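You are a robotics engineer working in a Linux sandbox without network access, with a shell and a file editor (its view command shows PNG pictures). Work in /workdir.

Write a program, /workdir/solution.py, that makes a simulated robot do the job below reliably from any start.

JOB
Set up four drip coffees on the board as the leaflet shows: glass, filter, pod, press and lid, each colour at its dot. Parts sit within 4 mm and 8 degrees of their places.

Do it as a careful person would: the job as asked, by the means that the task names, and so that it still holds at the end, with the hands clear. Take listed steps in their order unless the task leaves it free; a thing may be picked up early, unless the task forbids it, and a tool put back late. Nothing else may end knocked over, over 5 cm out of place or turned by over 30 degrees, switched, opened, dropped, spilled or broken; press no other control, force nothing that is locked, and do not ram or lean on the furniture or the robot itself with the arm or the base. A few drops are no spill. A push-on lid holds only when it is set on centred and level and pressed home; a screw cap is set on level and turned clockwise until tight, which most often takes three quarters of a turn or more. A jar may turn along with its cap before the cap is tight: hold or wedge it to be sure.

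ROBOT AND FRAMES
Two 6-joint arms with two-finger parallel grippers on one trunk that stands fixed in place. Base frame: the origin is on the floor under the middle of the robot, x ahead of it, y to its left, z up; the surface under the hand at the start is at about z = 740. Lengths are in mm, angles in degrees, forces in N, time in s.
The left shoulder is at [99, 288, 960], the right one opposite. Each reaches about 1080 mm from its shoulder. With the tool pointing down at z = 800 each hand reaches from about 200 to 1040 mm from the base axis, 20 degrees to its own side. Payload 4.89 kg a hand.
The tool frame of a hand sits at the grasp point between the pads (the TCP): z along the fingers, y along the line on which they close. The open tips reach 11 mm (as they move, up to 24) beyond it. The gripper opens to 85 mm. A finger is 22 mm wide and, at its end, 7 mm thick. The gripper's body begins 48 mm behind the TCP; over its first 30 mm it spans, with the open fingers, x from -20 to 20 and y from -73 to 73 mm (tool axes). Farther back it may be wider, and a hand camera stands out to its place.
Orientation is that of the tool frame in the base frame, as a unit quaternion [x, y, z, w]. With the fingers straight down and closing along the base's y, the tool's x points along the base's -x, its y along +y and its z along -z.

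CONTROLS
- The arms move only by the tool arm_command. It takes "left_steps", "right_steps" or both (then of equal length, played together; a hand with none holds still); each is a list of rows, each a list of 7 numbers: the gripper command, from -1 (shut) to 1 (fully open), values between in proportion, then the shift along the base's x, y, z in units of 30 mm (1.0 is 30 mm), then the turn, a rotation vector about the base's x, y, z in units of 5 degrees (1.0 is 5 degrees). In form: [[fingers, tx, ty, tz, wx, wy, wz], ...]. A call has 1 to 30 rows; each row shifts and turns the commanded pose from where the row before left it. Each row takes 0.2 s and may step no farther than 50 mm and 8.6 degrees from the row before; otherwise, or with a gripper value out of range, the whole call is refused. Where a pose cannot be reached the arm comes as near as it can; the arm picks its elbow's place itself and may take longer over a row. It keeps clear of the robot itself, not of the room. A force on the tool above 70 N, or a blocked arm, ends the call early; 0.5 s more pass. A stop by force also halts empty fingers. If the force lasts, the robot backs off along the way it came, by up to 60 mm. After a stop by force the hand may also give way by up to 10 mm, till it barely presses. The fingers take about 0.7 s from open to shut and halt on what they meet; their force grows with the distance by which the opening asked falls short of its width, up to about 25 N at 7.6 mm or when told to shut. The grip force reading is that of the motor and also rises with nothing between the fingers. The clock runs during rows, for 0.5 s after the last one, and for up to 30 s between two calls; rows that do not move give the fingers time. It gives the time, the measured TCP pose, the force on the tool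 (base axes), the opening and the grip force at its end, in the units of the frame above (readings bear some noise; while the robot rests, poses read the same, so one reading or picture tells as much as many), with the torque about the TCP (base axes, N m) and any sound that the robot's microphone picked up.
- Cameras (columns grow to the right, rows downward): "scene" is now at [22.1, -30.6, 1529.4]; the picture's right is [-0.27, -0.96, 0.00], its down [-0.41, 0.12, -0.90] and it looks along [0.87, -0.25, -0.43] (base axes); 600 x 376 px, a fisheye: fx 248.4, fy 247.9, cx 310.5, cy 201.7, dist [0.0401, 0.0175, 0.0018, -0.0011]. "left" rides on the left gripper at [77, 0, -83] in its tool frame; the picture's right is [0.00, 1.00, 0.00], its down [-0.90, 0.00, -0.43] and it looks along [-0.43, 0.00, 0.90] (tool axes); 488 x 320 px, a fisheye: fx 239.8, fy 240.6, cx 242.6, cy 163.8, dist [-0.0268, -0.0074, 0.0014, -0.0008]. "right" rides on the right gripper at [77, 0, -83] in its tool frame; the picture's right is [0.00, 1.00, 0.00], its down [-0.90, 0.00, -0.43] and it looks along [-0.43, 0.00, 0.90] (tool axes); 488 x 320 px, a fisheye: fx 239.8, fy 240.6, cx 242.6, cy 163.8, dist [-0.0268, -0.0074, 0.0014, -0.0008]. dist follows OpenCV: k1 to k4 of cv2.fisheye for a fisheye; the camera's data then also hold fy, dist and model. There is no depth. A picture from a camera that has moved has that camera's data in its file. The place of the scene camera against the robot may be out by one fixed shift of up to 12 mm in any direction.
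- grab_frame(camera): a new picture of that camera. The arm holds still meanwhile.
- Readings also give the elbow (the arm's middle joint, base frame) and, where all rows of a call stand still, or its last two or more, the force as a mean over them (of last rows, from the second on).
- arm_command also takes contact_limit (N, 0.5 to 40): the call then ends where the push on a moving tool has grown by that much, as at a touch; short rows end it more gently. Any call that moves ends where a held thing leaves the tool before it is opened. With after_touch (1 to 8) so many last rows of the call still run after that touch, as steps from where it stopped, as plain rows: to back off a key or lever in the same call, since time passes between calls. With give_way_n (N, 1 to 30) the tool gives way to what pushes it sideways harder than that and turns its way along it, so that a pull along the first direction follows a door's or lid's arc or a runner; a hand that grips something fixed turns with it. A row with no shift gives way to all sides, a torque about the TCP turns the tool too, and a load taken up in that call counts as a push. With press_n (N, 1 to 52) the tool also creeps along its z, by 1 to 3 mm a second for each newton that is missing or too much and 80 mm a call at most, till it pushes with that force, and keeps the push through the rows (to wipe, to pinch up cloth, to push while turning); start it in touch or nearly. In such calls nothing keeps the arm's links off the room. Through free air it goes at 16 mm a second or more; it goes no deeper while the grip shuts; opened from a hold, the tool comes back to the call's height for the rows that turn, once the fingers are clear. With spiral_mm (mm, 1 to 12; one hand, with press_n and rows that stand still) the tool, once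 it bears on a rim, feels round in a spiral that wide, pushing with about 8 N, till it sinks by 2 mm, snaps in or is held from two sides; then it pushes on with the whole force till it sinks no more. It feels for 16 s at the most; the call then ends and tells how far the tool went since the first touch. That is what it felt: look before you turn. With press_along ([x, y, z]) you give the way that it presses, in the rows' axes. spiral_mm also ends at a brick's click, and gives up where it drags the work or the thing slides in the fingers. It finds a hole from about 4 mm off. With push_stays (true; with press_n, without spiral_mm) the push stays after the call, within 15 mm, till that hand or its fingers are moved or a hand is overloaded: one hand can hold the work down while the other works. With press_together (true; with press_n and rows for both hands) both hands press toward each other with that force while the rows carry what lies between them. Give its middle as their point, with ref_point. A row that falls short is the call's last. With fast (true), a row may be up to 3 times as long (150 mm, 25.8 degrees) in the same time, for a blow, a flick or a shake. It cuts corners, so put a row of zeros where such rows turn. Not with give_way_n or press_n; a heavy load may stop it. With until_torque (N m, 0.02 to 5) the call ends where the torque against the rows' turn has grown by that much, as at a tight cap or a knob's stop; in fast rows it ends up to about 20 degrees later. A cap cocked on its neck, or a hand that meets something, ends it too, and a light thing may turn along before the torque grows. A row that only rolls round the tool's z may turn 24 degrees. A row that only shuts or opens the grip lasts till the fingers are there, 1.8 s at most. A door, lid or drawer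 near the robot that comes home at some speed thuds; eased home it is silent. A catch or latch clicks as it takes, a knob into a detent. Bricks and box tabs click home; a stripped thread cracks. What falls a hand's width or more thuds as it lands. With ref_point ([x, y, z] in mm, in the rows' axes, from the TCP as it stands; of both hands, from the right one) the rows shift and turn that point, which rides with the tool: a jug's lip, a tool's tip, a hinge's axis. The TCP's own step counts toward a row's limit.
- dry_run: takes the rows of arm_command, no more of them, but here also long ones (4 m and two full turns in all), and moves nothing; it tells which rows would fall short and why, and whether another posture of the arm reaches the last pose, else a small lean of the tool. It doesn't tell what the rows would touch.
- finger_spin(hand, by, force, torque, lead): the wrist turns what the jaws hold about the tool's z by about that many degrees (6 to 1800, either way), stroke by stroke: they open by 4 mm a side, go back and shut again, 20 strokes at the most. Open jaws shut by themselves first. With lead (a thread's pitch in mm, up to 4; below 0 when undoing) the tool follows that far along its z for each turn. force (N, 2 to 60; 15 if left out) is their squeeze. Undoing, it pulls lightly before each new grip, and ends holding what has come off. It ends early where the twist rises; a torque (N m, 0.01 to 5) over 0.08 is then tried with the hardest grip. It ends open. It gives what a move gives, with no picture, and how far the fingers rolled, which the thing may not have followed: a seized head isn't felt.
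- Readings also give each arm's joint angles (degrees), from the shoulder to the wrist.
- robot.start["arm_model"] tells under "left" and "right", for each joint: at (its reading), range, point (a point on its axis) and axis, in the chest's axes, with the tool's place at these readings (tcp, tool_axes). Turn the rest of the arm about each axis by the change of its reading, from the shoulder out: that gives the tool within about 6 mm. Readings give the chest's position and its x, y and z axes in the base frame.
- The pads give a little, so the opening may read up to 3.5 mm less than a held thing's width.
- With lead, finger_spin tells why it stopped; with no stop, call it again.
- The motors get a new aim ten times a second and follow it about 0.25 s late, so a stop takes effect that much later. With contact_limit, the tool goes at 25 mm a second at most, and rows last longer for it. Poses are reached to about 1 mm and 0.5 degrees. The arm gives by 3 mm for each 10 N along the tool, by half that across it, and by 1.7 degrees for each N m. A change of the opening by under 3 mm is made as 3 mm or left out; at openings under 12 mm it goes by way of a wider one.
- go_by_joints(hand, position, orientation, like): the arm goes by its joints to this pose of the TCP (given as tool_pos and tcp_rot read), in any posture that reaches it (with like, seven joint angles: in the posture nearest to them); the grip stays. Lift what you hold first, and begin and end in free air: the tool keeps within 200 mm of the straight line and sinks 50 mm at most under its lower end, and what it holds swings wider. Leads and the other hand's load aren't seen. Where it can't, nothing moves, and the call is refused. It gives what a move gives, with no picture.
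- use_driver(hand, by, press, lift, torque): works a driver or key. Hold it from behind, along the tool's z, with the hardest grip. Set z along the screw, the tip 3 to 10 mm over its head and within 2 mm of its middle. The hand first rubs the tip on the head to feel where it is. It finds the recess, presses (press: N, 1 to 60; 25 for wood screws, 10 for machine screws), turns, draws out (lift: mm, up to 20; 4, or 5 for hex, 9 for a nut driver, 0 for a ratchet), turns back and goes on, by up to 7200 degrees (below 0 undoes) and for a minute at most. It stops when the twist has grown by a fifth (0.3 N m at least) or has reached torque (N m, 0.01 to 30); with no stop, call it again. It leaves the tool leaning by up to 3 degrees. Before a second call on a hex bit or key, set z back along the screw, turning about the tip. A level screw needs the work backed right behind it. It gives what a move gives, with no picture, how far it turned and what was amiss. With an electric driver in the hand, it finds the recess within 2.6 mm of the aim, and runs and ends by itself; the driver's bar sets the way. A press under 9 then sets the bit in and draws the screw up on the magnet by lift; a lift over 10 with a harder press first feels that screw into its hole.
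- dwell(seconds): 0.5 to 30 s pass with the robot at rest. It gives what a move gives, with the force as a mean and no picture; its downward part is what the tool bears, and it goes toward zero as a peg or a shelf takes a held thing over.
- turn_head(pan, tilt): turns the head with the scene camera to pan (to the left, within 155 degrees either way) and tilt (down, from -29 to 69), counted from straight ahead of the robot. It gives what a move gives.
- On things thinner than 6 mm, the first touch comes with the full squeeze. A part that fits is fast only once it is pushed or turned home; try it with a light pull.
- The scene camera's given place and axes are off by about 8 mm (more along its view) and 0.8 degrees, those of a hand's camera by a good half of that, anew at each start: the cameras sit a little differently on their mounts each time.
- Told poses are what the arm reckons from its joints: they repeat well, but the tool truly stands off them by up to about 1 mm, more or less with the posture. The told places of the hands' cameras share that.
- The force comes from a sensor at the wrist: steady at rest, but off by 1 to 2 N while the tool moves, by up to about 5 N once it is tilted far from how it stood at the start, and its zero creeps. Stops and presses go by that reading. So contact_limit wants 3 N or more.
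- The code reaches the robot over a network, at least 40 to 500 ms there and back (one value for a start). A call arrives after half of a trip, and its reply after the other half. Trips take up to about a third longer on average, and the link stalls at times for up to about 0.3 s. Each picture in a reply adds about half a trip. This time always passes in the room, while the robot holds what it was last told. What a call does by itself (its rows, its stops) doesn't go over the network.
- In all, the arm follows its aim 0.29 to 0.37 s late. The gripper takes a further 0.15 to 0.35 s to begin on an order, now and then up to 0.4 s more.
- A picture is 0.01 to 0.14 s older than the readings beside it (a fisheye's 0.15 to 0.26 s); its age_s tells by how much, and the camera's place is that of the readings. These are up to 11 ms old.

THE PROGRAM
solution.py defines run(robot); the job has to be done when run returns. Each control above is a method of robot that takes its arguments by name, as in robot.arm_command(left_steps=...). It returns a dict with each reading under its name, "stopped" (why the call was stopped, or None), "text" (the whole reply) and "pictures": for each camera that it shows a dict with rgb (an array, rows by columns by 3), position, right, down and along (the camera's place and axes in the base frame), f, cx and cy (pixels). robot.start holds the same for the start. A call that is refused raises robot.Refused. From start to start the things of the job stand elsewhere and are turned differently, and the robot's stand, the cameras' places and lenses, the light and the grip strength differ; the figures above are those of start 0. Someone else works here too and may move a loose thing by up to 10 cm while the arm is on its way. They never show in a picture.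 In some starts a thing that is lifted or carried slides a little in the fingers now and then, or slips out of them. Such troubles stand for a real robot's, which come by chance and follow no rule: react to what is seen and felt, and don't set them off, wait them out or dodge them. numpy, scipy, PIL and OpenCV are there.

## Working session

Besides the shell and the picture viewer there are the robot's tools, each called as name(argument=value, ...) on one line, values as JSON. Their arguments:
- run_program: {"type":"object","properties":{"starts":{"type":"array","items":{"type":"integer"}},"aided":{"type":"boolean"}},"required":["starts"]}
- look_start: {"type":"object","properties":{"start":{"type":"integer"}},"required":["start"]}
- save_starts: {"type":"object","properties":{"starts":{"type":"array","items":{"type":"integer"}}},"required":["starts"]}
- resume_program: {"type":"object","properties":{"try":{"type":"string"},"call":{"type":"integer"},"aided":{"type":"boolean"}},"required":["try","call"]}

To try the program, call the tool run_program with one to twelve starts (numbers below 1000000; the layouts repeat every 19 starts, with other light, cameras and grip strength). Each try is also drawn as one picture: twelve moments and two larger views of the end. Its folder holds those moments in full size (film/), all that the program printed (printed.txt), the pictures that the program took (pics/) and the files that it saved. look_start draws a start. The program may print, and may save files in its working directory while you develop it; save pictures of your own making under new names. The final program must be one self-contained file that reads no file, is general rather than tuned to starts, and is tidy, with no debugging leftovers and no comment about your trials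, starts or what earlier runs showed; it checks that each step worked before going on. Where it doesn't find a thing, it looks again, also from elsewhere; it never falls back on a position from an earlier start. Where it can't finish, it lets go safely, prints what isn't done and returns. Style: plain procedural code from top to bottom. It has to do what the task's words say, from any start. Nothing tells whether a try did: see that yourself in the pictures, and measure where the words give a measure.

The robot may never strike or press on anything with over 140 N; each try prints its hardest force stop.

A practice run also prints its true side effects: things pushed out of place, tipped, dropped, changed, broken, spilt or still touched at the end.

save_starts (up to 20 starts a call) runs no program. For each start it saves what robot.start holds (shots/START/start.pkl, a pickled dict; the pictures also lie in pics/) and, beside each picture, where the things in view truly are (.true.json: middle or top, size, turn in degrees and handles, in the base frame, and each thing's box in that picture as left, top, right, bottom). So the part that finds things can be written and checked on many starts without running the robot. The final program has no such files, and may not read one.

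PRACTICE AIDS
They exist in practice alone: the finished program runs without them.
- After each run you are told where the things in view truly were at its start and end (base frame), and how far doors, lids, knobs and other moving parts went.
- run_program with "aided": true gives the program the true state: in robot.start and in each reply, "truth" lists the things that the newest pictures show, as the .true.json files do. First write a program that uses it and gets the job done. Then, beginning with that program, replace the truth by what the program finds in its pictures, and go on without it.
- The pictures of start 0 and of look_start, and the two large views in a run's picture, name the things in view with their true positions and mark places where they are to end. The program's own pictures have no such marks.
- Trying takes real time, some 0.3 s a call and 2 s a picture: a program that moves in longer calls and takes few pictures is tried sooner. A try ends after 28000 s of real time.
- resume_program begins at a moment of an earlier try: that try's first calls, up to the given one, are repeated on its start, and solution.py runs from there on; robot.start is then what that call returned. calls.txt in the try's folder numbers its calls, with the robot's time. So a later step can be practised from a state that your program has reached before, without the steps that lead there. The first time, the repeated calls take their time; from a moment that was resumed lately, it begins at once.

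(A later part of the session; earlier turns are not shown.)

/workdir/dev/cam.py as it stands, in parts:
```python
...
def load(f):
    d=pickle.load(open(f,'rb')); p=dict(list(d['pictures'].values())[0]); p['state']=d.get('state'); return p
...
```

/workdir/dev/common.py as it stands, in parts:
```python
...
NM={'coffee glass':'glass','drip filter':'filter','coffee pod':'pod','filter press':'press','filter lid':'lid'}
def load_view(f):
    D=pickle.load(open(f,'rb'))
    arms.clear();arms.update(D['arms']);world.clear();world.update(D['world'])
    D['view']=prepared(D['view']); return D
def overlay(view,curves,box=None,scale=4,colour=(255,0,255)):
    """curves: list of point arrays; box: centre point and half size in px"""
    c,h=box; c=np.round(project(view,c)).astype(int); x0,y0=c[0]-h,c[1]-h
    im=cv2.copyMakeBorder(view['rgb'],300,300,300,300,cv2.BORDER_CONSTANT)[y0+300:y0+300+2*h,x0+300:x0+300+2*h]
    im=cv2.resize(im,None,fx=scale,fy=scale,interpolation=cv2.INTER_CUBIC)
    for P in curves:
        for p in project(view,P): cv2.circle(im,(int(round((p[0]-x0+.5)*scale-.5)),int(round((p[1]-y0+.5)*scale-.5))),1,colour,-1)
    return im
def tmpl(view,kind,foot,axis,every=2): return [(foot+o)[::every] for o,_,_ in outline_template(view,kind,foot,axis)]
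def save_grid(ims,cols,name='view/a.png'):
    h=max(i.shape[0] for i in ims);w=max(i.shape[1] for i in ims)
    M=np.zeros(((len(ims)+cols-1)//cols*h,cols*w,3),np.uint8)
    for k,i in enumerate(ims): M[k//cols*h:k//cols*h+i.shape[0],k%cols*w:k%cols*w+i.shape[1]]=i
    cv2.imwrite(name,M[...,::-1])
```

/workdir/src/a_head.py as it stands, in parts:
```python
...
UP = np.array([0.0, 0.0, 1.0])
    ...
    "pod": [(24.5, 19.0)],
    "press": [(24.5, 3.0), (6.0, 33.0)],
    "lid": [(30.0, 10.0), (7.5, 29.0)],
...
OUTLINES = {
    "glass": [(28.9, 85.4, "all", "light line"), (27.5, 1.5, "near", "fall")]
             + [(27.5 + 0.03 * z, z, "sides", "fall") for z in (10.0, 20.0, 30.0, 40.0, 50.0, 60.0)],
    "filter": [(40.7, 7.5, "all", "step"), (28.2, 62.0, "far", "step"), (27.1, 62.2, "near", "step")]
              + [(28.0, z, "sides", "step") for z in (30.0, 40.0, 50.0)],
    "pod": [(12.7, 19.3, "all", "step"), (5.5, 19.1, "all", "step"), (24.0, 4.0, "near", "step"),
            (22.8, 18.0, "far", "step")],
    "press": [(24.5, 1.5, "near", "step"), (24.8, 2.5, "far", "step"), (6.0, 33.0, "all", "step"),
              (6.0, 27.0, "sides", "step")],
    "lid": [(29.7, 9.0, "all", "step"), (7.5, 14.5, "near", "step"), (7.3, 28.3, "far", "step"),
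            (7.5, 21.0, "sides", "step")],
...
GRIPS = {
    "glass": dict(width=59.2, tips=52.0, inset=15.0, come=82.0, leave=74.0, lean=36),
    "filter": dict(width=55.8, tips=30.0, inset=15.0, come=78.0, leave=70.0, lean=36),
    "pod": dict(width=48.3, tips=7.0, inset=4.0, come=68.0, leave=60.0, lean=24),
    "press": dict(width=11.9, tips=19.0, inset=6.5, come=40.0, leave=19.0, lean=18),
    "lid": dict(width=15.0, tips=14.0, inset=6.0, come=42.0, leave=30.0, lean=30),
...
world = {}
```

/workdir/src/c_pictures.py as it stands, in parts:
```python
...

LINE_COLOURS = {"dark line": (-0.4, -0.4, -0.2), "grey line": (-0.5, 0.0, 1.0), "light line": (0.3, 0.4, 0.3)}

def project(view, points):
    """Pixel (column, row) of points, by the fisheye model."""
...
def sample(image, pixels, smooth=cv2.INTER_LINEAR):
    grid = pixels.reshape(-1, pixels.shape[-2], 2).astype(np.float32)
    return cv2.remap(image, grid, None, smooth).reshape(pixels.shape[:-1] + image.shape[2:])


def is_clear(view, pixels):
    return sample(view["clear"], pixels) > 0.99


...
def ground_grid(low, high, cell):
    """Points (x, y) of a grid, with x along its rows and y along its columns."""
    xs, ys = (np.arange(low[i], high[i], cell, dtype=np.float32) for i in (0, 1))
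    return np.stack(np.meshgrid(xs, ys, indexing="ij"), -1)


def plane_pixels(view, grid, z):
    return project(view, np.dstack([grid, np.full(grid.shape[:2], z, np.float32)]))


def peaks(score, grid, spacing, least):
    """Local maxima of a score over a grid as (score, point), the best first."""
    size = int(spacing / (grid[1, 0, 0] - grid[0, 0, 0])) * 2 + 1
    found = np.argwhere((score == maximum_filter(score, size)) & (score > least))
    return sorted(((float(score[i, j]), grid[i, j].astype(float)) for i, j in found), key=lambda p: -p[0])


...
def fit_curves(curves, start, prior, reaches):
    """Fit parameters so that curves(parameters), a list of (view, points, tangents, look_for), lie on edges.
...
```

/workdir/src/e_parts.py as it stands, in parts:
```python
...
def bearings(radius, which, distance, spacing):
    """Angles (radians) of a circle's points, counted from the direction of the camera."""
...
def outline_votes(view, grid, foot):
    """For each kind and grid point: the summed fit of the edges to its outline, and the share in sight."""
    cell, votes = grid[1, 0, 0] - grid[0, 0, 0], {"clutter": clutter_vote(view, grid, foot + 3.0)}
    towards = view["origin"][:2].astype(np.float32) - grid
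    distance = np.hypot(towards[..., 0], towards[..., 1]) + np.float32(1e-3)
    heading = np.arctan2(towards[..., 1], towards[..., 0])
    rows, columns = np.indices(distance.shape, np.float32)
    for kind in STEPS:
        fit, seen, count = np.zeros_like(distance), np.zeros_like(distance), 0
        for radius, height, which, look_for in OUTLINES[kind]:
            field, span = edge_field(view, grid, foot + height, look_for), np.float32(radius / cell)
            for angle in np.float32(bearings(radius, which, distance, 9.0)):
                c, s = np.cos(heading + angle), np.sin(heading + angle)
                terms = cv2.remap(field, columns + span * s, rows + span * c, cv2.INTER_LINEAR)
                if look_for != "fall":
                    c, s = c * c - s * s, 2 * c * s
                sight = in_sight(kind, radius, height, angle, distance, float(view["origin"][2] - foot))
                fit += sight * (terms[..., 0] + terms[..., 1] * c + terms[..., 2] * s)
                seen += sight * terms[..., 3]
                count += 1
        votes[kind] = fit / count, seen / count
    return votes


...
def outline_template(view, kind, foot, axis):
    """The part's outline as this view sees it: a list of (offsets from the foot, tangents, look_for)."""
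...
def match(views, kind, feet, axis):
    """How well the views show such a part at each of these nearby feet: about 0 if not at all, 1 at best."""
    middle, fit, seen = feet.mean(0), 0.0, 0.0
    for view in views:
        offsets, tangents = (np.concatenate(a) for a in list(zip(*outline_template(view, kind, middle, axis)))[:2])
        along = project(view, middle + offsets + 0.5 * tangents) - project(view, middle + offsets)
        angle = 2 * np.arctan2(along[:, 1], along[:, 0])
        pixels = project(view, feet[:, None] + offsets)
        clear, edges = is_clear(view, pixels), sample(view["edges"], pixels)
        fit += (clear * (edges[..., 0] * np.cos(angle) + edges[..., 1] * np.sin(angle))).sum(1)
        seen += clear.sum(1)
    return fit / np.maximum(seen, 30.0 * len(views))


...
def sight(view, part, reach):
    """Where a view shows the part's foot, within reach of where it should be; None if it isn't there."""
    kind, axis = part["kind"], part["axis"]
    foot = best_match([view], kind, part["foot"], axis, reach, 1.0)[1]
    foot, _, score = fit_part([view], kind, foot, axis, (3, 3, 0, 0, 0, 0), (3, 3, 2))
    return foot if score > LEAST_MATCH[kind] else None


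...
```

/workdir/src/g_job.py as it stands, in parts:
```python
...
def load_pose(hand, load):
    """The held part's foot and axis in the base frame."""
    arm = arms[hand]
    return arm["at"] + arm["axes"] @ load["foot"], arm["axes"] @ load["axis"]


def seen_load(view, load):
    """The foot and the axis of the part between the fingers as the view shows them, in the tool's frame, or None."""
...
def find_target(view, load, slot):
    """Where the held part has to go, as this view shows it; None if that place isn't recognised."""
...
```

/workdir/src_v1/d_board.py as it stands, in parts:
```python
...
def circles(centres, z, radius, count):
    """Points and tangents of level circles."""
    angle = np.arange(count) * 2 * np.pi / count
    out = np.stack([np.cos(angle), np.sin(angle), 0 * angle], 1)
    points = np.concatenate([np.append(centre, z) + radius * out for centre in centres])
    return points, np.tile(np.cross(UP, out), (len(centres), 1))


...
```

```bash
cd /workdir && for a in "113 134" "118 129" "118 250" "119 73" "120 116" "121 73"; do set -- $a; echo == $1; grep -B3 -A1 "#$2 t" runs/009_start$1/log.txt | grep '#' | cut -c1-150; done; grep -A32 "#33[0-9] t" runs/009_start114/log.txt | head -0; awk '/#30[0-9] t/{f=1} f{print} /#336 t/{exit}' runs/009_start114/log.txt | grep -v "^ *#.*G $" | cut -c1-210 | sed 's/axis:\[0.000,0.000,1.000\]//g' | head -50
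```

```text
== 113
   #134 t252 r n6 at[646.6,-305.0,967.6] o43.2 F[-0.400,-0.100,-1.200] STOP stopped in row 6 (right hand): the held thing left the tool; the commanded
    #135 t253 r n1 at[646.5,-304.9,967.6] o0.0 F[-0.200,0.000,-1.100] 
== 118
   #129 t308 l n5 at[683.9,447.9,903.9] o0.0 F[-0.100,-0.500,-0.800] STOP stopped in row 5 (left hand): the held thing left the tool; the commanded po
    #130 t310 l n1 at[683.9,448.1,903.9] o0.0 F[0.100,-0.400,-0.900] 
== 118
   #249 t571 l n7 at[495.1,159.8,949.5] o47.6 F[0.400,-0.700,-0.900] 
   #250 t573 l n8 at[638.3,-118.0,970.5] o16.3 F[0.400,-0.800,-0.800] STOP stopped in row 8 (left hand): the held thing left the tool; the commanded p
    #251 t575 l n1 at[638.2,-118.0,970.4] o0.0 F[0.400,-0.500,-1.000] 
== 119
   #73 t168 r n4 at[829.9,-363.5,916.6] o5.5 F[0.400,0.200,0.000] STOP stopped in row 4 (right hand): the held thing left the tool; the commanded pose
    #74 t169 r n1 at[829.9,-363.5,916.6] o0.0 F[0.300,0.000,0.300] 
== 120
   #116 t231 r n4 at[798.9,-295.9,918.7] o24.8 F[-0.300,0.000,0.500] STOP stopped in row 4 (right hand): the held thing left the tool; the commanded p
    #117 t232 r n1 at[798.9,-295.8,918.7] o0.0 F[-0.300,0.100,-0.100] 
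== 121
   #73 t180 r n5 at[792.1,-289.8,935.6] o47.6 F[-0.400,0.400,-0.400] STOP stopped in row 5 (right hand): the held thing left the tool; the commanded p
    #74 t181 r n1 at[792.2,-289.8,935.8] o0.0 F[-0.800,0.400,-0.400] 
 look view301 take press[604, 6, 756]
 fit_part ((view301) press [605.9,5.5,740.0] [0.000,0.000,1.000] (3 3 0 0 0 0) (3 3 2)) -> ([605.6,5.3,740.0] [0.000,0.000,1.000] 0.76)
    #302 t574 l n1 at[603.2,5.4,784.7] o12.2 F[0.100,0.000,-0.200] 
 holding ( left) -> True
  fit_part ((view301) press [602.7,5.5,741.8] [0.003,0.001,1.000] (1.50 0.70 1.50 0 1.50 0) (4 3 2) yl(-22,0.1)) -> ([603.4,5.5,741.6] [-0.017,0.009,1.000] 0.74)
 seen_load (view301 {kind:press colour:plain foot:[0.5,0.0,44.7] axis:[-0.005,-0.000,-1.000] score:0.59}) -> [-0.1,0.0,42.9,0.0,-0.0,-1.0]
take  -> {kind:press colour:plain foot:[0.5,0.0,44.7] axis:[-0.005,-0.000,-1.000] score:0.59 seen:[-0.1,0.0,42.9,0.0,-0.0,-1.0]}
> put ( left {kind:press colour:plain foot:[0.5,0.0,44.7] axis:[-0.005,-0.000,-1.000] score:0.59 seen:[-0.1,0.0,42.9,0.0,-0.0,-1.0]} yl(-15,0.0) 2)
   #303 t576 l n7 at[602.6,5.6,964.8] o12.2 F[0.300,0.200,-0.600] 
   #304 t578 l n4 at[753.5,99.4,987.4] o12.2 F[-0.500,-0.300,-0.500] 
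 look view305 put glass[754, 99, 801] filter[753, 100, 867] pod[754, 99, 854] press[754, 100, 959]
  fit_part ((view305) press [753.4,99.3,947.7] [-0.003,0.004,1.000] (1.50 0.70 1.50 0 1.50 0) (4 3 2) yl(-15,0.5)) -> ([752.9,99.8,947.0] [0.000,0.003,1.000] 0.67)
 seen_load (view305 {kind:press colour:plain foot:[0.5,0.0,44.7] axis:[-0.005,-0.000,-1.000] score:0.59 seen:[-0.1,0.0,42.9,0.0,-0.0,-1.0]}) -> [1.0,0.0,40.4,-0.0,-0.0,-1.0]
  fit_part ((view305) filter [752.9,100.4,836.1] [0.000,0.000,1.000] (3 3 0 0 0 0) (3 3 2)) -> ([754.0,99.7,836.1] [0.000,0.000,1.000] 0.92)
 find_target (view305 {kind:press colour:plain foot:[1.6,0.0,42.1] axis:[-0.030,0.000,-1.000] score:0.59 seen:[1.0,0.0,40.4,-0.0,-0.0,-1.0]} 2) -> [754.0,99.7]
    #306 t579 l n1 at[754.6,99.7,962.8] o12.2 F[-0.100,0.200,-0.300] 
    #308 t581 l n1 at[754.3,99.4,952.8] o12.2 F[-0.100,-0.200,-0.200] 
    #309 t584 l n28 at[755.0,99.9,940.7] o12.2 F[0.200,-0.100,-0.300] G STOP stopped in row 9 (left hand): the force on the tool changed by as much as was asked; the commanded pose now lies on the row's line, a
 lower ( left {kind:press colour:plain foot:[1.6,0.0,42.1] axis:[-0.030,0.000,-1.000] score:0.59 seen:[1.0,0.0,40.4,-0.0,-0.0,-1.0]} yl(-15,1.7) [754.0,99.7] 913.00 858.10) -> True
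    #310 t584 l n1 at[755.0,99.8,940.8] o12.2 F[0.000,0.200,-0.700] 
 holding ( left) -> True
   #311 t586 l n1 at[754.8,99.8,963.3] o12.2 F[0.000,0.100,-0.800] 
   #312 t586 l n1 at[754.2,98.3,995.2] o12.2 F[0.000,0.200,-0.700] 
 look view313 put glass[754, 99, 801] filter[754, 99, 867] pod[756, 99, 854] press[755, 98, 967]tilt6
  fit_part ((view313) press [752.8,98.5,959.1] [0.025,-0.003,1.000] (1.50 0.70 1.50 0 1.50 0) (4 3 2) yl(-15,0.3)) -> ([753.5,98.5,958.8] [0.020,-0.002,1.000] 0.55)
 seen_load (view313 {kind:press colour:plain foot:[1.6,0.0,42.1] axis:[-0.030,0.000,-1.000] score:0.59 seen:[1.0,0.0,40.4,-0.0,-0.0,-1.0]}) -> [0.8,0.0,36.4,-0.0,0.0,-1.0]
  fit_part ((view313) filter [754.9,98.4,836.1] [0.000,0.000,1.000] (3 3 0 0 0 0) (3 3 2)) -> ([755.4,98.8,836.1] [0.000,0.000,1.000] 0.91)
 find_target (view313 {kind:press colour:plain foot:[1.4,0.0,38.2] axis:[-0.046,0.000,-0.999] score:0.59 seen:[0.8,0.0,36.4,-0.0,0.0,-1.0]} 2) -> [755.4,98.8]
    #314 t588 l n1 at[754.7,99.1,959.4] o12.2 F[0.000,0.300,-0.200] 
    #316 t590 l n1 at[755.1,99.0,948.8] o12.2 F[-0.400,0.200,-0.100] 
    #317 t595 l n28 at[754.6,98.9,911.4] o12.2 F[-0.600,-0.200,-1.000] G STOP stopped in row 22 (left hand): the force on the tool changed by as much as was asked; the commanded pose now lies on the row's line,
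 lower ( left {kind:press colour:plain foot:[1.4,0.0,38.2] axis:[-0.046,0.000,-0.999] score:0.59 seen:[0.8,0.0,36.4,-0.0,0.0,-1.0]} yl(-15,2.6) [755.4,98.8] 913.00 858.10) -> True
    #318 t596 l n1 at[754.6,98.9,911.6] o12.2 F[-0.400,0.000,-0.800] 
 holding ( left) -> True
   #319 t597 l n2 at[754.8,98.6,959.8] o12.2 F[0.000,0.300,-1.300] 
   #320 t598 l n1 at[754.3,98.5,1001.1] o12.2 F[-0.100,0.300,-0.600] 
 look view321 put glass[754, 99, 801] filter[755, 99, 867] pod[756, 99, 854] press[756, 98, 974]tilt5
  fit_part ((view321) press [753.0,98.8,968.9] [0.042,-0.010,0.999] (1.50 0.70 1.50 0 1.50 0) (4 3 2) yl(-15,0.1)) -> ([753.0,99.2,968.7] [0.042,-0.010,0.999] 0.56)
 seen_load (view321 {kind:press colour:plain foot:[1.4,0.0,38.2] axis:[-0.046,0.000,-0.999] score:0.59 seen:[0.8,0.0,36.4,-0.0,0.0,-1.0]}) -> [1.6,0.0,32.4,-0.0,0.0,-1.0]
  fit_part ((view321) filter [755.9,98.4,836.1] [0.000,0.000,1.000] (3 3 0 0 0 0) (3 3 2)) -> ([755.8,98.0,836.1] [0.000,0.000,1.000] 0.93)
 find_target (view321 {kind:press colour:plain foot:[2.1,0.0,34.1] axis:[-0.067,0.000,-0.998] score:0.59 seen:[1.6,0.0,32.4,-0.0,0.0,-1.0]} 2) -> [755.8,98.0]
    #322 t600 l n2 at[755.9,98.2,956.3] o12.2 F[-0.100,0.300,-0.200] 
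    #324 t602 l n1 at[755.8,98.2,945.8] o12.2 F[-0.100,0.300,-0.500] 
    #325 t603 l n28 at[755.8,98.1,940.2] o12.2 F[0.000,0.200,0.200] G STOP stopped in row 5 (left hand): the force on the tool changed by as much as was asked; the commanded pose now lies on the row's line, as 
 lower ( left {kind:press colour:plain foot:[2.1,0.0,34.1] axis:[-0.067,0.000,-0.998] score:0.59 seen:[1.6,0.0,32.4,-0.0,0.0,-1.0]} yl(-15,3.9) [755.8,98.0] 913.00 858.10) -> True
    #326 t604 l n1 at[755.8,98.1,940.2] o12.2 F[0.100,0.000,-0.100] 
 holding ( left) -> True
   #327 t605 l n1 at[756.0,98.0,955.8] o12.2 F[0.000,0.000,-0.500] 
   #328 t606 l n2 at[755.1,97.9,1007.4] o12.2 F[0.100,0.200,-0.900] 
 look view329 put glass[754, 99, 801] filter[755, 98, 867] pod[756, 99, 854] press[756, 98, 980]tilt5
```

```bash
cd /workdir && cat > dev/t_acc.py <<'E'
exec(open('/workdir/dev/common.py').read())
np.set_printoptions(precision=1,suppress=True,linewidth=200)
H={'glass':42.6,'filter':31,'pod':9.3,'press':16.3,'lid':14.3}
def tr(D,k,p):
    T=[t for t in D['truth'] or [] if NM[t['name']]==k and np.linalg.norm(np.array(t['centre'])-p-H[k]*UP)<20]
    return (np.array(T[0]['centre'])-H[k]*UP,T[0].get('tilt',0)) if T else (None,0)
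R={}
for d in sorted(glob.glob(sys.argv[1])):
    prev=None;first=False
    for f in sorted(glob.glob(d+'/v*.pkl')):
        D=pickle.load(open(f,'rb'))
        if D['caller'] not in('take','put'): continue
        D=load_view(f); v=D['view']; c,s=v['axes'][1,1],-v['axes'][0,1]; Y=np.array([[c,-s,0],[s,c,0],[0,0,1]])
        if D['caller']=='take':
            p=D['loc']['part']; k=p['kind']; t,_=tr(D,k,p['foot']); first=True
            if t is None or np.linalg.norm(t-p['foot'])>8: continue
            ft=sight(v,dict(p,foot=t),4.)
            if ft is None: print('miss',f); continue
            low=v['tool'][2]-740<GRIPS[k]['tips']+50
            R.setdefault((k,'grasp' if low else 'hover'),[]).append(((ft-t)@Y)[:2])
            if low and prev is not None and prev[0]==k: R.setdefault((k,'g-h'),[]).append(((ft-prev[1])@Y)[:2])
            if np.linalg.norm(ft-t)>2.6: print('bad',f,k,low,(ft-t)@Y)
            prev=(k,ft)
        else:
            ld=D['loc']['load'];k=ld['kind']; f0,a0=load_pose(v['hand'],ld); t,tilt=tr(D,k,f0)
            if first and t is not None:
                e=(t-f0)@Y
                if abs(e[2])>2 or tilt: print('slide',f,k,e,tilt)
                else:
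                    R.setdefault((k,'load'),[]).append(-e[:2])
                    sl=seen_load(v,ld)
                    if sl is not None and ld['seen'] is not None: R.setdefault((k,'seenxz'),[]).append((sl-ld['seen'])[0,[0,2]])
                    pl=find_target(v,ld,D['loc']['slot']); st=world['stacks'][D['loc']['slot']]
                    if len(st)>=2 and pl is not None:
                        t2,_=tr(D,'filter',st[1]['foot'])
                        if t2 is not None: R.setdefault((k,'target'),[]).append(((np.append(pl,0)-t2)@Y)[:2]); R.setdefault((k,'rel'),[]).append(((np.append(pl,0)-t2)@Y+e)[:2])
            first=False
for k,a in sorted(R.items()): a=np.array(a); print(k,len(a),'mean',a.mean(0),'sd',a.std(0),'min',a.min(0),'max',a.max(0))
E
python3 dev/t_acc.py 'runs/009_*'
```

```text
slide runs/009_start111/v0057.pkl glass [-0.9 -0.4 -0. ] 1
slide runs/009_start111/v0092.pkl glass [-2.  -0.2 -0.2] 1
bad runs/009_start111/v0256.pkl press True [2.6 0.9 0. ]
bad runs/009_start111/v0310.pkl press True [2.9 0.7 0. ]
slide runs/009_start112/v0201.pkl pod [ 0.7  0.2 -5.1] 0
slide runs/009_start113/v0065.pkl glass [ 0.8 -1.1 -0.3] 1
bad runs/009_start115/v0032.pkl glass False [4.9 1.6 0. ]
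bad runs/009_start115/v0058.pkl glass False [4.6 1.2 0. ]
bad runs/009_start115/v0084.pkl glass False [4.3 1.3 0. ]
bad runs/009_start115/v0110.pkl glass False [4.4 1.6 0. ]
bad runs/009_start115/v0136.pkl glass False [3.8 1.2 0. ]
bad runs/009_start115/v0162.pkl glass False [4.3 1.2 0. ]
bad runs/009_start116/v0336.pkl press False [3.2 0.8 0. ]
slide runs/009_start117/v0075.pkl glass [-1.3 -0.5  4.7] 0
slide runs/009_start117/v0147.pkl filter [-0.  -0.4 -0.1] 1
slide runs/009_start117/v0184.pkl pod [ 0.2 -0.1 -0.1] 1
bad runs/009_start120/v0050.pkl glass False [ 1.4 -2.3  0. ]
('filter', 'g-h') 22 mean [-0. -0.] sd [0.5 0.3] min [-1.7 -0.7] max [0.5 0.7]
('filter', 'grasp') 22 mean [0.4 0.3] sd [0.7 0.7] min [-1.9 -1.2] max [1.4 1.4]
('filter', 'hover') 22 mean [0.4 0.3] sd [0.7 0.6] min [-1.6 -1.1] max [1.8 1.5]
('filter', 'load') 20 mean [ 0.6 -0. ] sd [0.6 0.7] min [-0.3 -1.1] max [1.7 1.6]
('filter', 'seenxz') 20 mean [ 0.1 -0.1] sd [0.3 0.4] min [-0.3 -0.9] max [0.6 0.6]
('glass', 'g-h') 51 mean [-0.6  0.1] sd [1.7 0.6] min [-5.6 -1.5] max [1.2 1.6]
('glass', 'grasp') 51 mean [-0.3  0.1] sd [0.7 0.7] min [-1.8 -1.4] max [1.6 1.2]
('glass', 'hover') 53 mean [ 0.3 -0.1] sd [1.6 1. ] min [-1.5 -2.3] max [4.9 1.6]
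('glass', 'load') 37 mean [-0.1 -0.2] sd [0.7 0.5] min [-1.1 -1. ] max [2.1 0.9]
('glass', 'seenxz') 37 mean [-0.  -0.5] sd [0.3 1. ] min [-0.7 -3.2] max [0.7 1.3]
('lid', 'g-h') 18 mean [-0.1  0. ] sd [0.4 0.2] min [-1.  -0.4] max [0.7 0.4]
('lid', 'grasp') 18 mean [-0.1  0.3] sd [0.7 0.7] min [-1.4 -0.8] max [1.4 1.6]
('lid', 'hover') 18 mean [-0.1  0.3] sd [0.5 0.7] min [-1.  -0.9] max [1.1 1.4]
('lid', 'load') 18 mean [ 0.  -0.2] sd [0.6 0.5] min [-1.1 -1.4] max [1.1 0.5]
('lid', 'rel') 18 mean [0.4 0.3] sd [0.6 0.7] min [-1.3 -1.2] max [1.9 1.3]
('lid', 'seenxz') 18 mean [ 0.6 -0.6] sd [0.3 0.5] min [-0.  -1.6] max [1.  0.3]
('lid', 'target') 18 mean [0.4 0.1] sd [0.8 0.7] min [-2.1 -1.6] max [1.4 1.3]
('pod', 'g-h') 21 mean [0.2 0.2] sd [0.3 0.1] min [-0.2 -0. ] max [0.8 0.5]
('pod', 'grasp') 21 mean [0.4 0.2] sd [0.6 0.5] min [-0.6 -1.3] max [1.5 0.9]
('pod', 'hover') 21 mean [ 0.2 -0.1] sd [0.6 0.5] min [-0.6 -1.6] max [1.4 0.9]
('pod', 'load') 19 mean [ 0.  -0.4] sd [0.6 0.4] min [-1.  -0.8] max [1.  0.8]
('pod', 'rel') 19 mean [0.5 0.6] sd [0.5 0.6] min [-0.6 -0.4] max [1.6 1.9]
('pod', 'seenxz') 19 mean [ 0.7 -0.4] sd [0.3 0.6] min [ 0.3 -1.2] max [1.2 0.7]
('pod', 'target') 19 mean [0.5 0.2] sd [0.6 0.6] min [-0.8 -1. ] max [1.4 1.2]
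('press', 'g-h') 19 mean [0.7 0.4] sd [1.3 0.4] min [-2.2 -0.6] max [2.5 1. ]
('press', 'grasp') 19 mean [1.5 0.3] sd [0.8 0.5] min [-0.1 -0.9] max [2.9 1.1]
('press', 'hover') 19 mean [ 0.8 -0.1] sd [1.2 0.5] min [-1.2 -1.3] max [3.2 0.8]
('press', 'load') 19 mean [ 0.7 -0.4] sd [1.1 0.4] min [-1.7 -1.4] max [2.2 0.4]
('press', 'rel') 19 mean [0.3 0.6] sd [1.  0.8] min [-1.6 -1.1] max [2.  2.5]
('press', 'seenxz') 19 mean [ 1.1 -0.9] sd [0.5 1.6] min [-0.2 -3.5] max [2.1 1.8]
('press', 'target') 19 mean [1.  0.2] sd [0.8 0.7] min [-1.1 -0.8] max [2.3 1.4]
```

```bash
cd /workdir && cat > /tmp/t.py <<'E'
exec(open('/workdir/dev/common.py').read())
H={'glass':42.6,'filter':31,'pod':9.3,'press':16.3,'lid':14.3}
ims=[]
for f,k in [('111/v0256','press'),('116/v0336','press'),('114/v0301','press'),('114/v0305','press'),('115/v0032','glass'),('120/v0050','glass')]:
    D=load_view('runs/009_start%s.pkl'%f); v=D['view']
    t=min([t for t in D['truth'] if NM[t['name']]==k],key=lambda t:np.linalg.norm(np.array(t['centre'])-v['tool'])); t=np.array(t['centre'])-H[k]*UP
    ft=sight(v,dict(kind=k,foot=t,axis=UP),4.)
    ims.append(overlay(v,tmpl(v,k,ft,UP,3),(t+(12 if k=='press' else 55)*UP,56 if k=='press' else 70),5 if k=='press' else 4))
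save_grid(ims,3)
E
python3 /tmp/t.py
```

```text
(no output)
```

View /workdir/view/a.png

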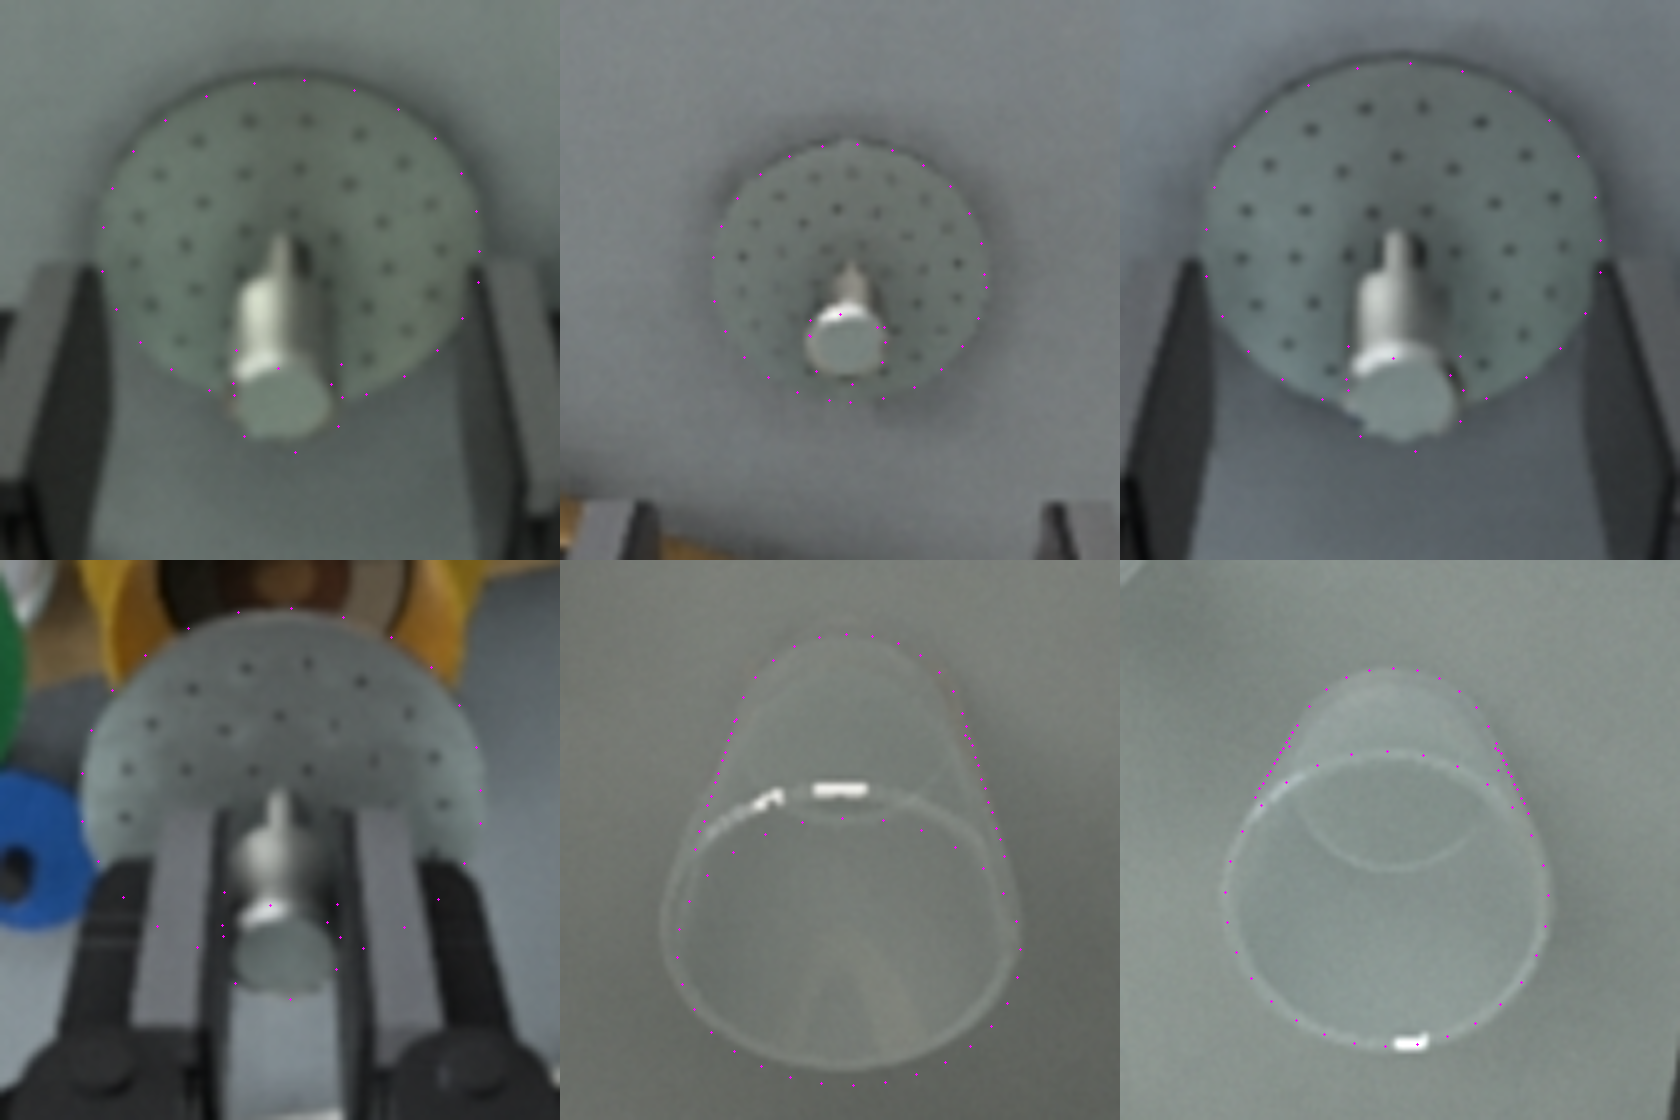

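```bash
cd /workdir && cat > /tmp/t.py <<'E'
exec(open('/workdir/dev/common.py').read())
np.set_printoptions(precision=2,suppress=True,linewidth=200)
ims=[];RR=[]
for f in sorted(glob.glob('runs/009_*/v*.pkl')):
    D=pickle.load(open(f,'rb'))
    if D['caller']!='take' or D['loc']['part']['kind']!='press' or D['view']['tool'][2]>800: continue
    D=load_view(f); v=D['view']; p=D['loc']['part']['foot']
    g=ground_grid(p[:2]-30,p[:2]+30,0.25); im=sample(v['log'],plane_pixels(v,g,742.5),cv2.INTER_CUBIC).mean(2)
    d=cv2.GaussianBlur(im,(0,0),6)-cv2.GaussianBlur(im,(0,0),2.4)
    P=np.array([q for s,q in peaks(d,g,2.5,0.035)]); r=np.linalg.norm(P-p[:2],axis=1)
    Q=P[(r>16)&(r<21.5)]
    c=least_squares(lambda c:np.linalg.norm(Q-c[:2],axis=1)-c[2],[*p[:2],18.5],loss='cauchy',f_scale=.2).x
    RR+=list(np.linalg.norm(P-c[:2],axis=1))
    # radial evidence of steps about the true centre
    ims.append((v,c[:2]))
h,e=np.histogram(RR,np.arange(0,26,.25)); print([(float(e[i]),int(h[i])) for i in range(len(h)) if h[i]>7])
for name,z,which,rs in [('disc near',2.5,'near',np.arange(22,27,.25)),('disc far',2.5,'far',np.arange(22,27,.25)),('knob near',33,'near',np.arange(3,8,.25)),('knob far',33,'far',np.arange(3,8,.25)),('knob sides',27,'sides',np.arange(3,8,.25))]:
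    S=0
    for v,c in ims:
        t=v['origin'][:2]-c; h0=np.arctan2(t[1],t[0]); a=h0+np.array(bearings(20,which,1e3 if which=='sides' else 80,2.))
        P=np.array([[(c[0]+r*np.cos(b),c[1]+r*np.sin(b),740+z) for r in rs] for b in a]); px=project(v,P)
        pr=sample(v['log'],px,cv2.INTER_CUBIC); gr=np.linalg.norm(np.gradient(pr,axis=1),axis=2)*is_clear(v,px).all(1)[:,None]
        S=S+(gr/(gr.max(1,keepdims=True)+1e-3)).mean(0)/len(ims)
    print(name,rs[S.argmax()],S)
E
python3 /tmp/t.py
```

```text
[(2.25, 8), (2.75, 9), (6.25, 30), (6.5, 67), (12.75, 37), (13.0, 167), (13.25, 38), (19.25, 18), (19.5, 221), (19.75, 150), (20.25, 8), (24.75, 11), (25.0, 31), (25.25, 48), (25.5, 122)]
disc near 24.75 [0.09 0.08 0.08 0.08 0.08 0.08 0.1  0.15 0.25 0.41 0.58 0.69 0.66 0.51 0.33 0.36 0.5  0.53 0.46 0.41]
disc far 24.75 [0.14 0.14 0.13 0.13 0.13 0.13 0.14 0.16 0.2  0.26 0.32 0.35 0.34 0.31 0.25 0.19 0.16 0.14 0.16 0.17]
knob near 5.5 [0.05 0.04 0.05 0.05 0.06 0.09 0.15 0.28 0.47 0.66 0.74 0.66 0.52 0.43 0.37 0.33 0.33 0.38 0.42 0.45]
knob far 4.5 [0.12 0.14 0.22 0.35 0.53 0.68 0.75 0.72 0.62 0.5  0.4  0.31 0.25 0.18 0.13 0.1  0.09 0.09 0.09 0.09]
knob sides 4.75 [0.34 0.36 0.43 0.48 0.54 0.59 0.66 0.67 0.57 0.45 0.56 0.62 0.55 0.45 0.35 0.23 0.21 0.23 0.21 0.21]
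```

```bash
cd /workdir && python3 - <<'E'
p='src/a_head.py'; s=open(p).read()
a=s.index('    "press": [(24.5, 1.5'); b=s.index('    "lid": [(29.7')
s=s[:a]+'''    "press": [(24.75, 2.5, "all", "step"), (5.0, 32.4, "all", "step"), (5.9, 26.0, "sides", "step"),
              (19.7, 2.5, "all", "holes"), (13.1, 2.5, "all", "holes")],
'''+s[b:]
open(p,'w').write(s)
p='src/c_pictures.py'; s=open(p).read()
s=s.replace('''LINE_COLOURS = {"dark line": (-0.4, -0.4, -0.2), "grey line": (-0.5, 0.0, 1.0), "light line": (0.3, 0.4, 0.3)}''','''LINE_COLOURS = {"dark line": (-0.4, -0.4, -0.2), "grey line": (-0.5, 0.0, 1.0), "light line": (0.3, 0.4, 0.3),
                "holes": (-0.9, -1.2, -0.9)}''')
open(p,'w').write(s)
p='src/e_parts.py'; s=open(p).read()
s=s.replace('''        for radius, height, which, look_for in OUTLINES[kind]:
            field, span''','''        for radius, height, which, look_for in (curve for curve in OUTLINES[kind] if curve[3] != "holes"):
            field, span''')
s=s.replace('''        offsets, tangents = (np.concatenate(a) for a in list(zip(*outline_template(view, kind, middle, axis)))[:2])
''','''        edges = [(offsets + side * np.cross(tangents, axis), tangents)
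                 for offsets, tangents, look_for in outline_template(view, kind, middle, axis)
                 for side in {"light line": (-0.9, 0.9), "holes": ()}.get(look_for, (0.0,))]
        offsets, tangents = map(np.concatenate, zip(*edges))
''').replace('''        clear, edges = is_clear(view, pixels), sample(view["edges"], pixels)
        fit += (clear * (edges[..., 0] * np.cos(angle) + edges[..., 1] * np.sin(angle))).sum(1)''','''        clear, found = is_clear(view, pixels), sample(view["edges"], pixels)
        fit += (clear * (found[..., 0] * np.cos(angle) + found[..., 1] * np.sin(angle))).sum(1)''')
open(p,'w').write(s)
s=open('dev/t_acc.py').read()
s=s.replace("if sl is not None and ld['seen'] is not None: R.setdefault((k,'seenxz'),[]).append((sl-ld['seen'])[0,[0,2]])","if sl is not None and gv is not None and (s0:=seen_load(gv,ld)) is not None: R.setdefault((k,'seenxz'),[]).append((sl-s0)[0,[0,2]])")
s=s.replace("prev=(k,ft)","prev=(k,ft); gv=v; R.setdefault((k,'match'),[]).append([10*match([v],k,ft[None],UP)[0]])")
s=s.replace("        D=load_view(f); v=D['view']; c,s","        if (D['loc'].get('part') or D['loc'].get('load'))['kind'] not in sys.argv[2:]: continue\n        D=load_view(f); v=D['view']; c,s")
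open('dev/t_acc.py','w').write(s)
E
python3 dev/t_acc.py 'runs/009_*' press glass
```

```text
slide runs/009_start111/v0057.pkl glass [-0.9 -0.4 -0. ] 1
slide runs/009_start111/v0092.pkl glass [-2.  -0.2 -0.2] 1
bad runs/009_start111/v0307.pkl press False [2.7 0.5 0. ]
bad runs/009_start111/v0310.pkl press True [2.7 0.5 0. ]
slide runs/009_start113/v0065.pkl glass [ 0.8 -1.1 -0.3] 1
bad runs/009_start115/v0136.pkl glass False [3.8 1.2 0. ]
bad runs/009_start116/v0336.pkl press False [3.2 0.9 0. ]
bad runs/009_start116/v0339.pkl press True [2.6 0.6 0. ]
slide runs/009_start117/v0075.pkl glass [-1.3 -0.5  4.7] 0
bad runs/009_start120/v0050.pkl glass False [ 1.4 -2.3  0. ]
('glass', 'g-h') 51 mean [-0.1  0.2] sd [0.7 0.5] min [-4.3 -1.4] max [1.2 1.6]
('glass', 'grasp') 51 mean [-0.3  0.1] sd [0.7 0.7] min [-1.8 -1.4] max [1.7 1.2]
('glass', 'hover') 53 mean [-0.2 -0.2] sd [0.9 0.8] min [-1.5 -2.3] max [3.8 1.2]
('glass', 'load') 37 mean [-0.1 -0.2] sd [0.7 0.5] min [-1.1 -1. ] max [2.1 0.9]
('glass', 'match') 104 mean [7.9] sd [0.7] min [5.8] max [8.9]
('glass', 'seenxz') 37 mean [ 0.  -0.8] sd [0.3 0.9] min [-0.5 -3.6] max [0.6 0.9]
('press', 'g-h') 19 mean [0.5 0.2] sd [0.4 0.3] min [-0.7 -0.6] max [1.  0.6]
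('press', 'grasp') 19 mean [1.8 0.2] sd [0.4 0.5] min [ 1.2 -1.1] max [2.7 0.9]
('press', 'hover') 19 mean [ 1.4 -0. ] sd [0.7 0.5] min [ 0.4 -1.4] max [3.2 0.9]
('press', 'load') 19 mean [ 0.7 -0.4] sd [1.1 0.4] min [-1.7 -1.4] max [2.2 0.4]
('press', 'match') 38 mean [7.4] sd [0.8] min [5.4] max [8.5]
('press', 'rel') 19 mean [0.3 0.6] sd [1.  0.8] min [-1.6 -1.1] max [2.  2.5]
('press', 'seenxz') 19 mean [ 1.  -0.7] sd [0.4 0.9] min [ 0.4 -2. ] max [1.9 1.8]
('press', 'target') 19 mean [1.  0.2] sd [0.8 0.7] min [-1.1 -0.8] max [2.3 1.4]
```

```bash
cd /workdir && cat > /tmp/t.py <<'E'
exec(open('/workdir/dev/common.py').read())
np.set_printoptions(precision=2,suppress=True,linewidth=200)
P=[];prev=None
for f in sorted(glob.glob('runs/009_*/v*.pkl')):
    D=pickle.load(open(f,'rb'))
    if D['caller']!='take' or D['loc']['part']['kind']!='press': continue
    D=load_view(f); v=D['view']
    if v['tool'][2]>800: prev=v
    else: P.append((prev,v,sight(v,D['loc']['part'],4.)))
F=[(19.7,'holes'),(13.1,'holes'),(24.75,'step'),(5.0,'step')]
out=[]
for h,g,p in P:
    def curves(x):
        return [(v,*circles([p[:2]+x[:2]],740+z,r,n),lf) for v in (h,g) for r,z,n,lf in [(19.7+x[2],2.5+x[3],64,'holes'),(13.1*(1+x[2]/19.7),2.5+x[3],48,'holes'),(24.75+x[4],2.5+x[5],48,'step'),(5+x[6],32.4+x[7],24,'step')]]
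    x,q=fit_curves(curves,np.zeros(8),lambda x:x/30,(2,2,2,1.5)); out.append(x)
print(np.median(out,0),np.std(out,0))
E
python3 /tmp/t.py
```

```text
[-1.17  0.03 -0.38  1.98 -0.45  2.33 -0.06  1.37] [1.32 0.56 0.33 2.4  0.4  2.4  0.12 1.81]
```

```bash
cd /workdir && python3 - <<'E'
p='src/a_head.py'; s=open(p).read()
a=s.index('    "press": [(24.75'); b=s.index('    "lid": [(29.7')
s=s[:a]+'''    "press": [(24.25, 5.0, "all", "step"), (4.95, 34.3, "all", "step"), (5.8, 27.0, "sides", "step"),
              (19.25, 5.0, "all", "holes"), (12.8, 5.0, "all", "holes")],
'''+s[b:]
s=s.replace('"press": [(24.5, 3.0), (6.0, 33.0)]','"press": [(24.5, 5.0), (6.0, 34.5)]')
open(p,'w').write(s)
E
python3 dev/t_acc.py 'runs/009_*' press | grep -v target; for s in 112 116; do grep -n -B8 "holding" runs/009_start$s/log.txt | grep -B7 -A1 "o[0-9.]* F[^G]*$" | grep -A3 "lower (" | grep -B3 holding | cut -c1-170; done; grep -A4 "view75 put" runs/009_start117/log.txt | cut -c1-200; grep -B9 "view75 put" runs/009_start117/log.txt | grep "#"|cut -c1-100; grep -A1 "view201 put" runs/009_start112/log.txt | cut -c1-200
```

```text
('press', 'g-h') 19 mean [-0.   0.1] sd [0.4 0.3] min [-1.1 -0.6] max [0.5 0.5]
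('press', 'grasp') 19 mean [0.3 0.2] sd [0.4 0.5] min [-0.4 -1.1] max [1.1 0.8]
('press', 'hover') 19 mean [0.4 0. ] sd [0.7 0.5] min [-0.5 -1.3] max [2.2 1. ]
('press', 'load') 19 mean [ 0.7 -0.4] sd [1.1 0.4] min [-1.7 -1.4] max [2.2 0.4]
('press', 'match') 38 mean [7.4] sd [0.8] min [5.4] max [8.5]
('press', 'rel') 19 mean [0.3 0.6] sd [1.  0.8] min [-1.6 -1.1] max [2.  2.5]
('press', 'seenxz') 19 mean [0.6 0.8] sd [0.4 1.4] min [-0.1 -1. ] max [1.5 4.6]
474- lower ( right {kind:press colour:plain foot:[1.0,0.0,40.1] axis:[-0.026,0.000,-1.000] score:0.56 seen:[0.4,0.0,39.7,-0.0,-0.0,-1.0]} yl(-0,1.5) [753.2,-245.5] 913.00
475-    #264 t482 r n1 at[753.3,-245.1,907.4] o12.5 F[0.400,0.400,1.300] 
476: holding ( right) -> True
--
--
488- lower ( right {kind:press colour:plain foot:[1.0,0.0,40.1] axis:[-0.026,0.000,-1.000] score:0.56 seen:[0.4,0.0,39.7,-0.0,-0.0,-1.0]} yl(-0,1.5) [755.1,-245.1] 913.00
489-    #272 t494 r n1 at[754.6,-245.7,907.2] o12.5 F[-0.700,0.300,1.300] 
490: holding ( right) -> True
62- lower ( right {kind:glass colour:plain foot:[14.2,-0.0,71.6] axis:[-0.211,-0.000,-0.978] score:0.68 seen:[14.7,0.0,70.7,-0.2,0.0,-1.0]} yl(15,12.2) [701.8,-95.6] 785.
63-    #44 t96 r n1 at[700.4,-96.0,835.6] o58.8 F[0.800,0.200,-0.900] 
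64: holding ( right) -> True
 look view75 put glass[701, -248, 893]
  fit_part ((view75) glass [701.7,-246.8,851.7] [0.001,-0.005,1.000] (1.50 0.70 1.50 0 1.50 0) (4 3 2) yl(38,-0.0)) -> ([700.6,-247.3,850.1] [0.010,0.002,1.000] 0.75)
 seen_load (view75 {kind:glass colour:plain foot:[-1.4,-0.0,70.6] axis:[0.002,0.000,-1.000] score:0.66 seen:[-1.0,-0.0,70.1,-0.0,0.0,-1.0]}) -> [-0.2,0.0,66.2,-0.0,0.0,-1.0]
  fit_board ((view75) [703.3,-100.4,-0.0]) -> ([703.0,-100.0,-0.0] 0.87)
 find_target (view75 {kind:glass colour:plain foot:[-0.6,0.0,66.7] axis:[-0.004,0.000,-1.000] score:0.66 seen:[-0.2,0.0,66.2,-0.0,0.0,-1.0]} 0) -> [702.9,-247.0]
    #72 t165 r n1 at[874.4,-531.2,810.6] o57.5 F[-0.200,0.000,0.800] 
   #73 t167 r n4 at[874.6,-531.2,916.2] o57.5 F[-0.400,-0.200,-1.400] 
   #74 t170 r n8 at[700.8,-247.9,916.3] o57.5 F[-0.300,0.000,-1.400] 
 look view201 put filter[753, 46, 867] pod[753, 48, 946] glass[752, 46, 801]
  fit_part ((view201) pod [752.3,48.0,937.8] [0.006,-0.003,1.000] (1.50 0.70 1.50 0 1.50 0) (4 3 2) yl(-15,-0.2)) -> ([751.6,48.4,937.9] [0.019,-0.007,1.000] 0.96)
```

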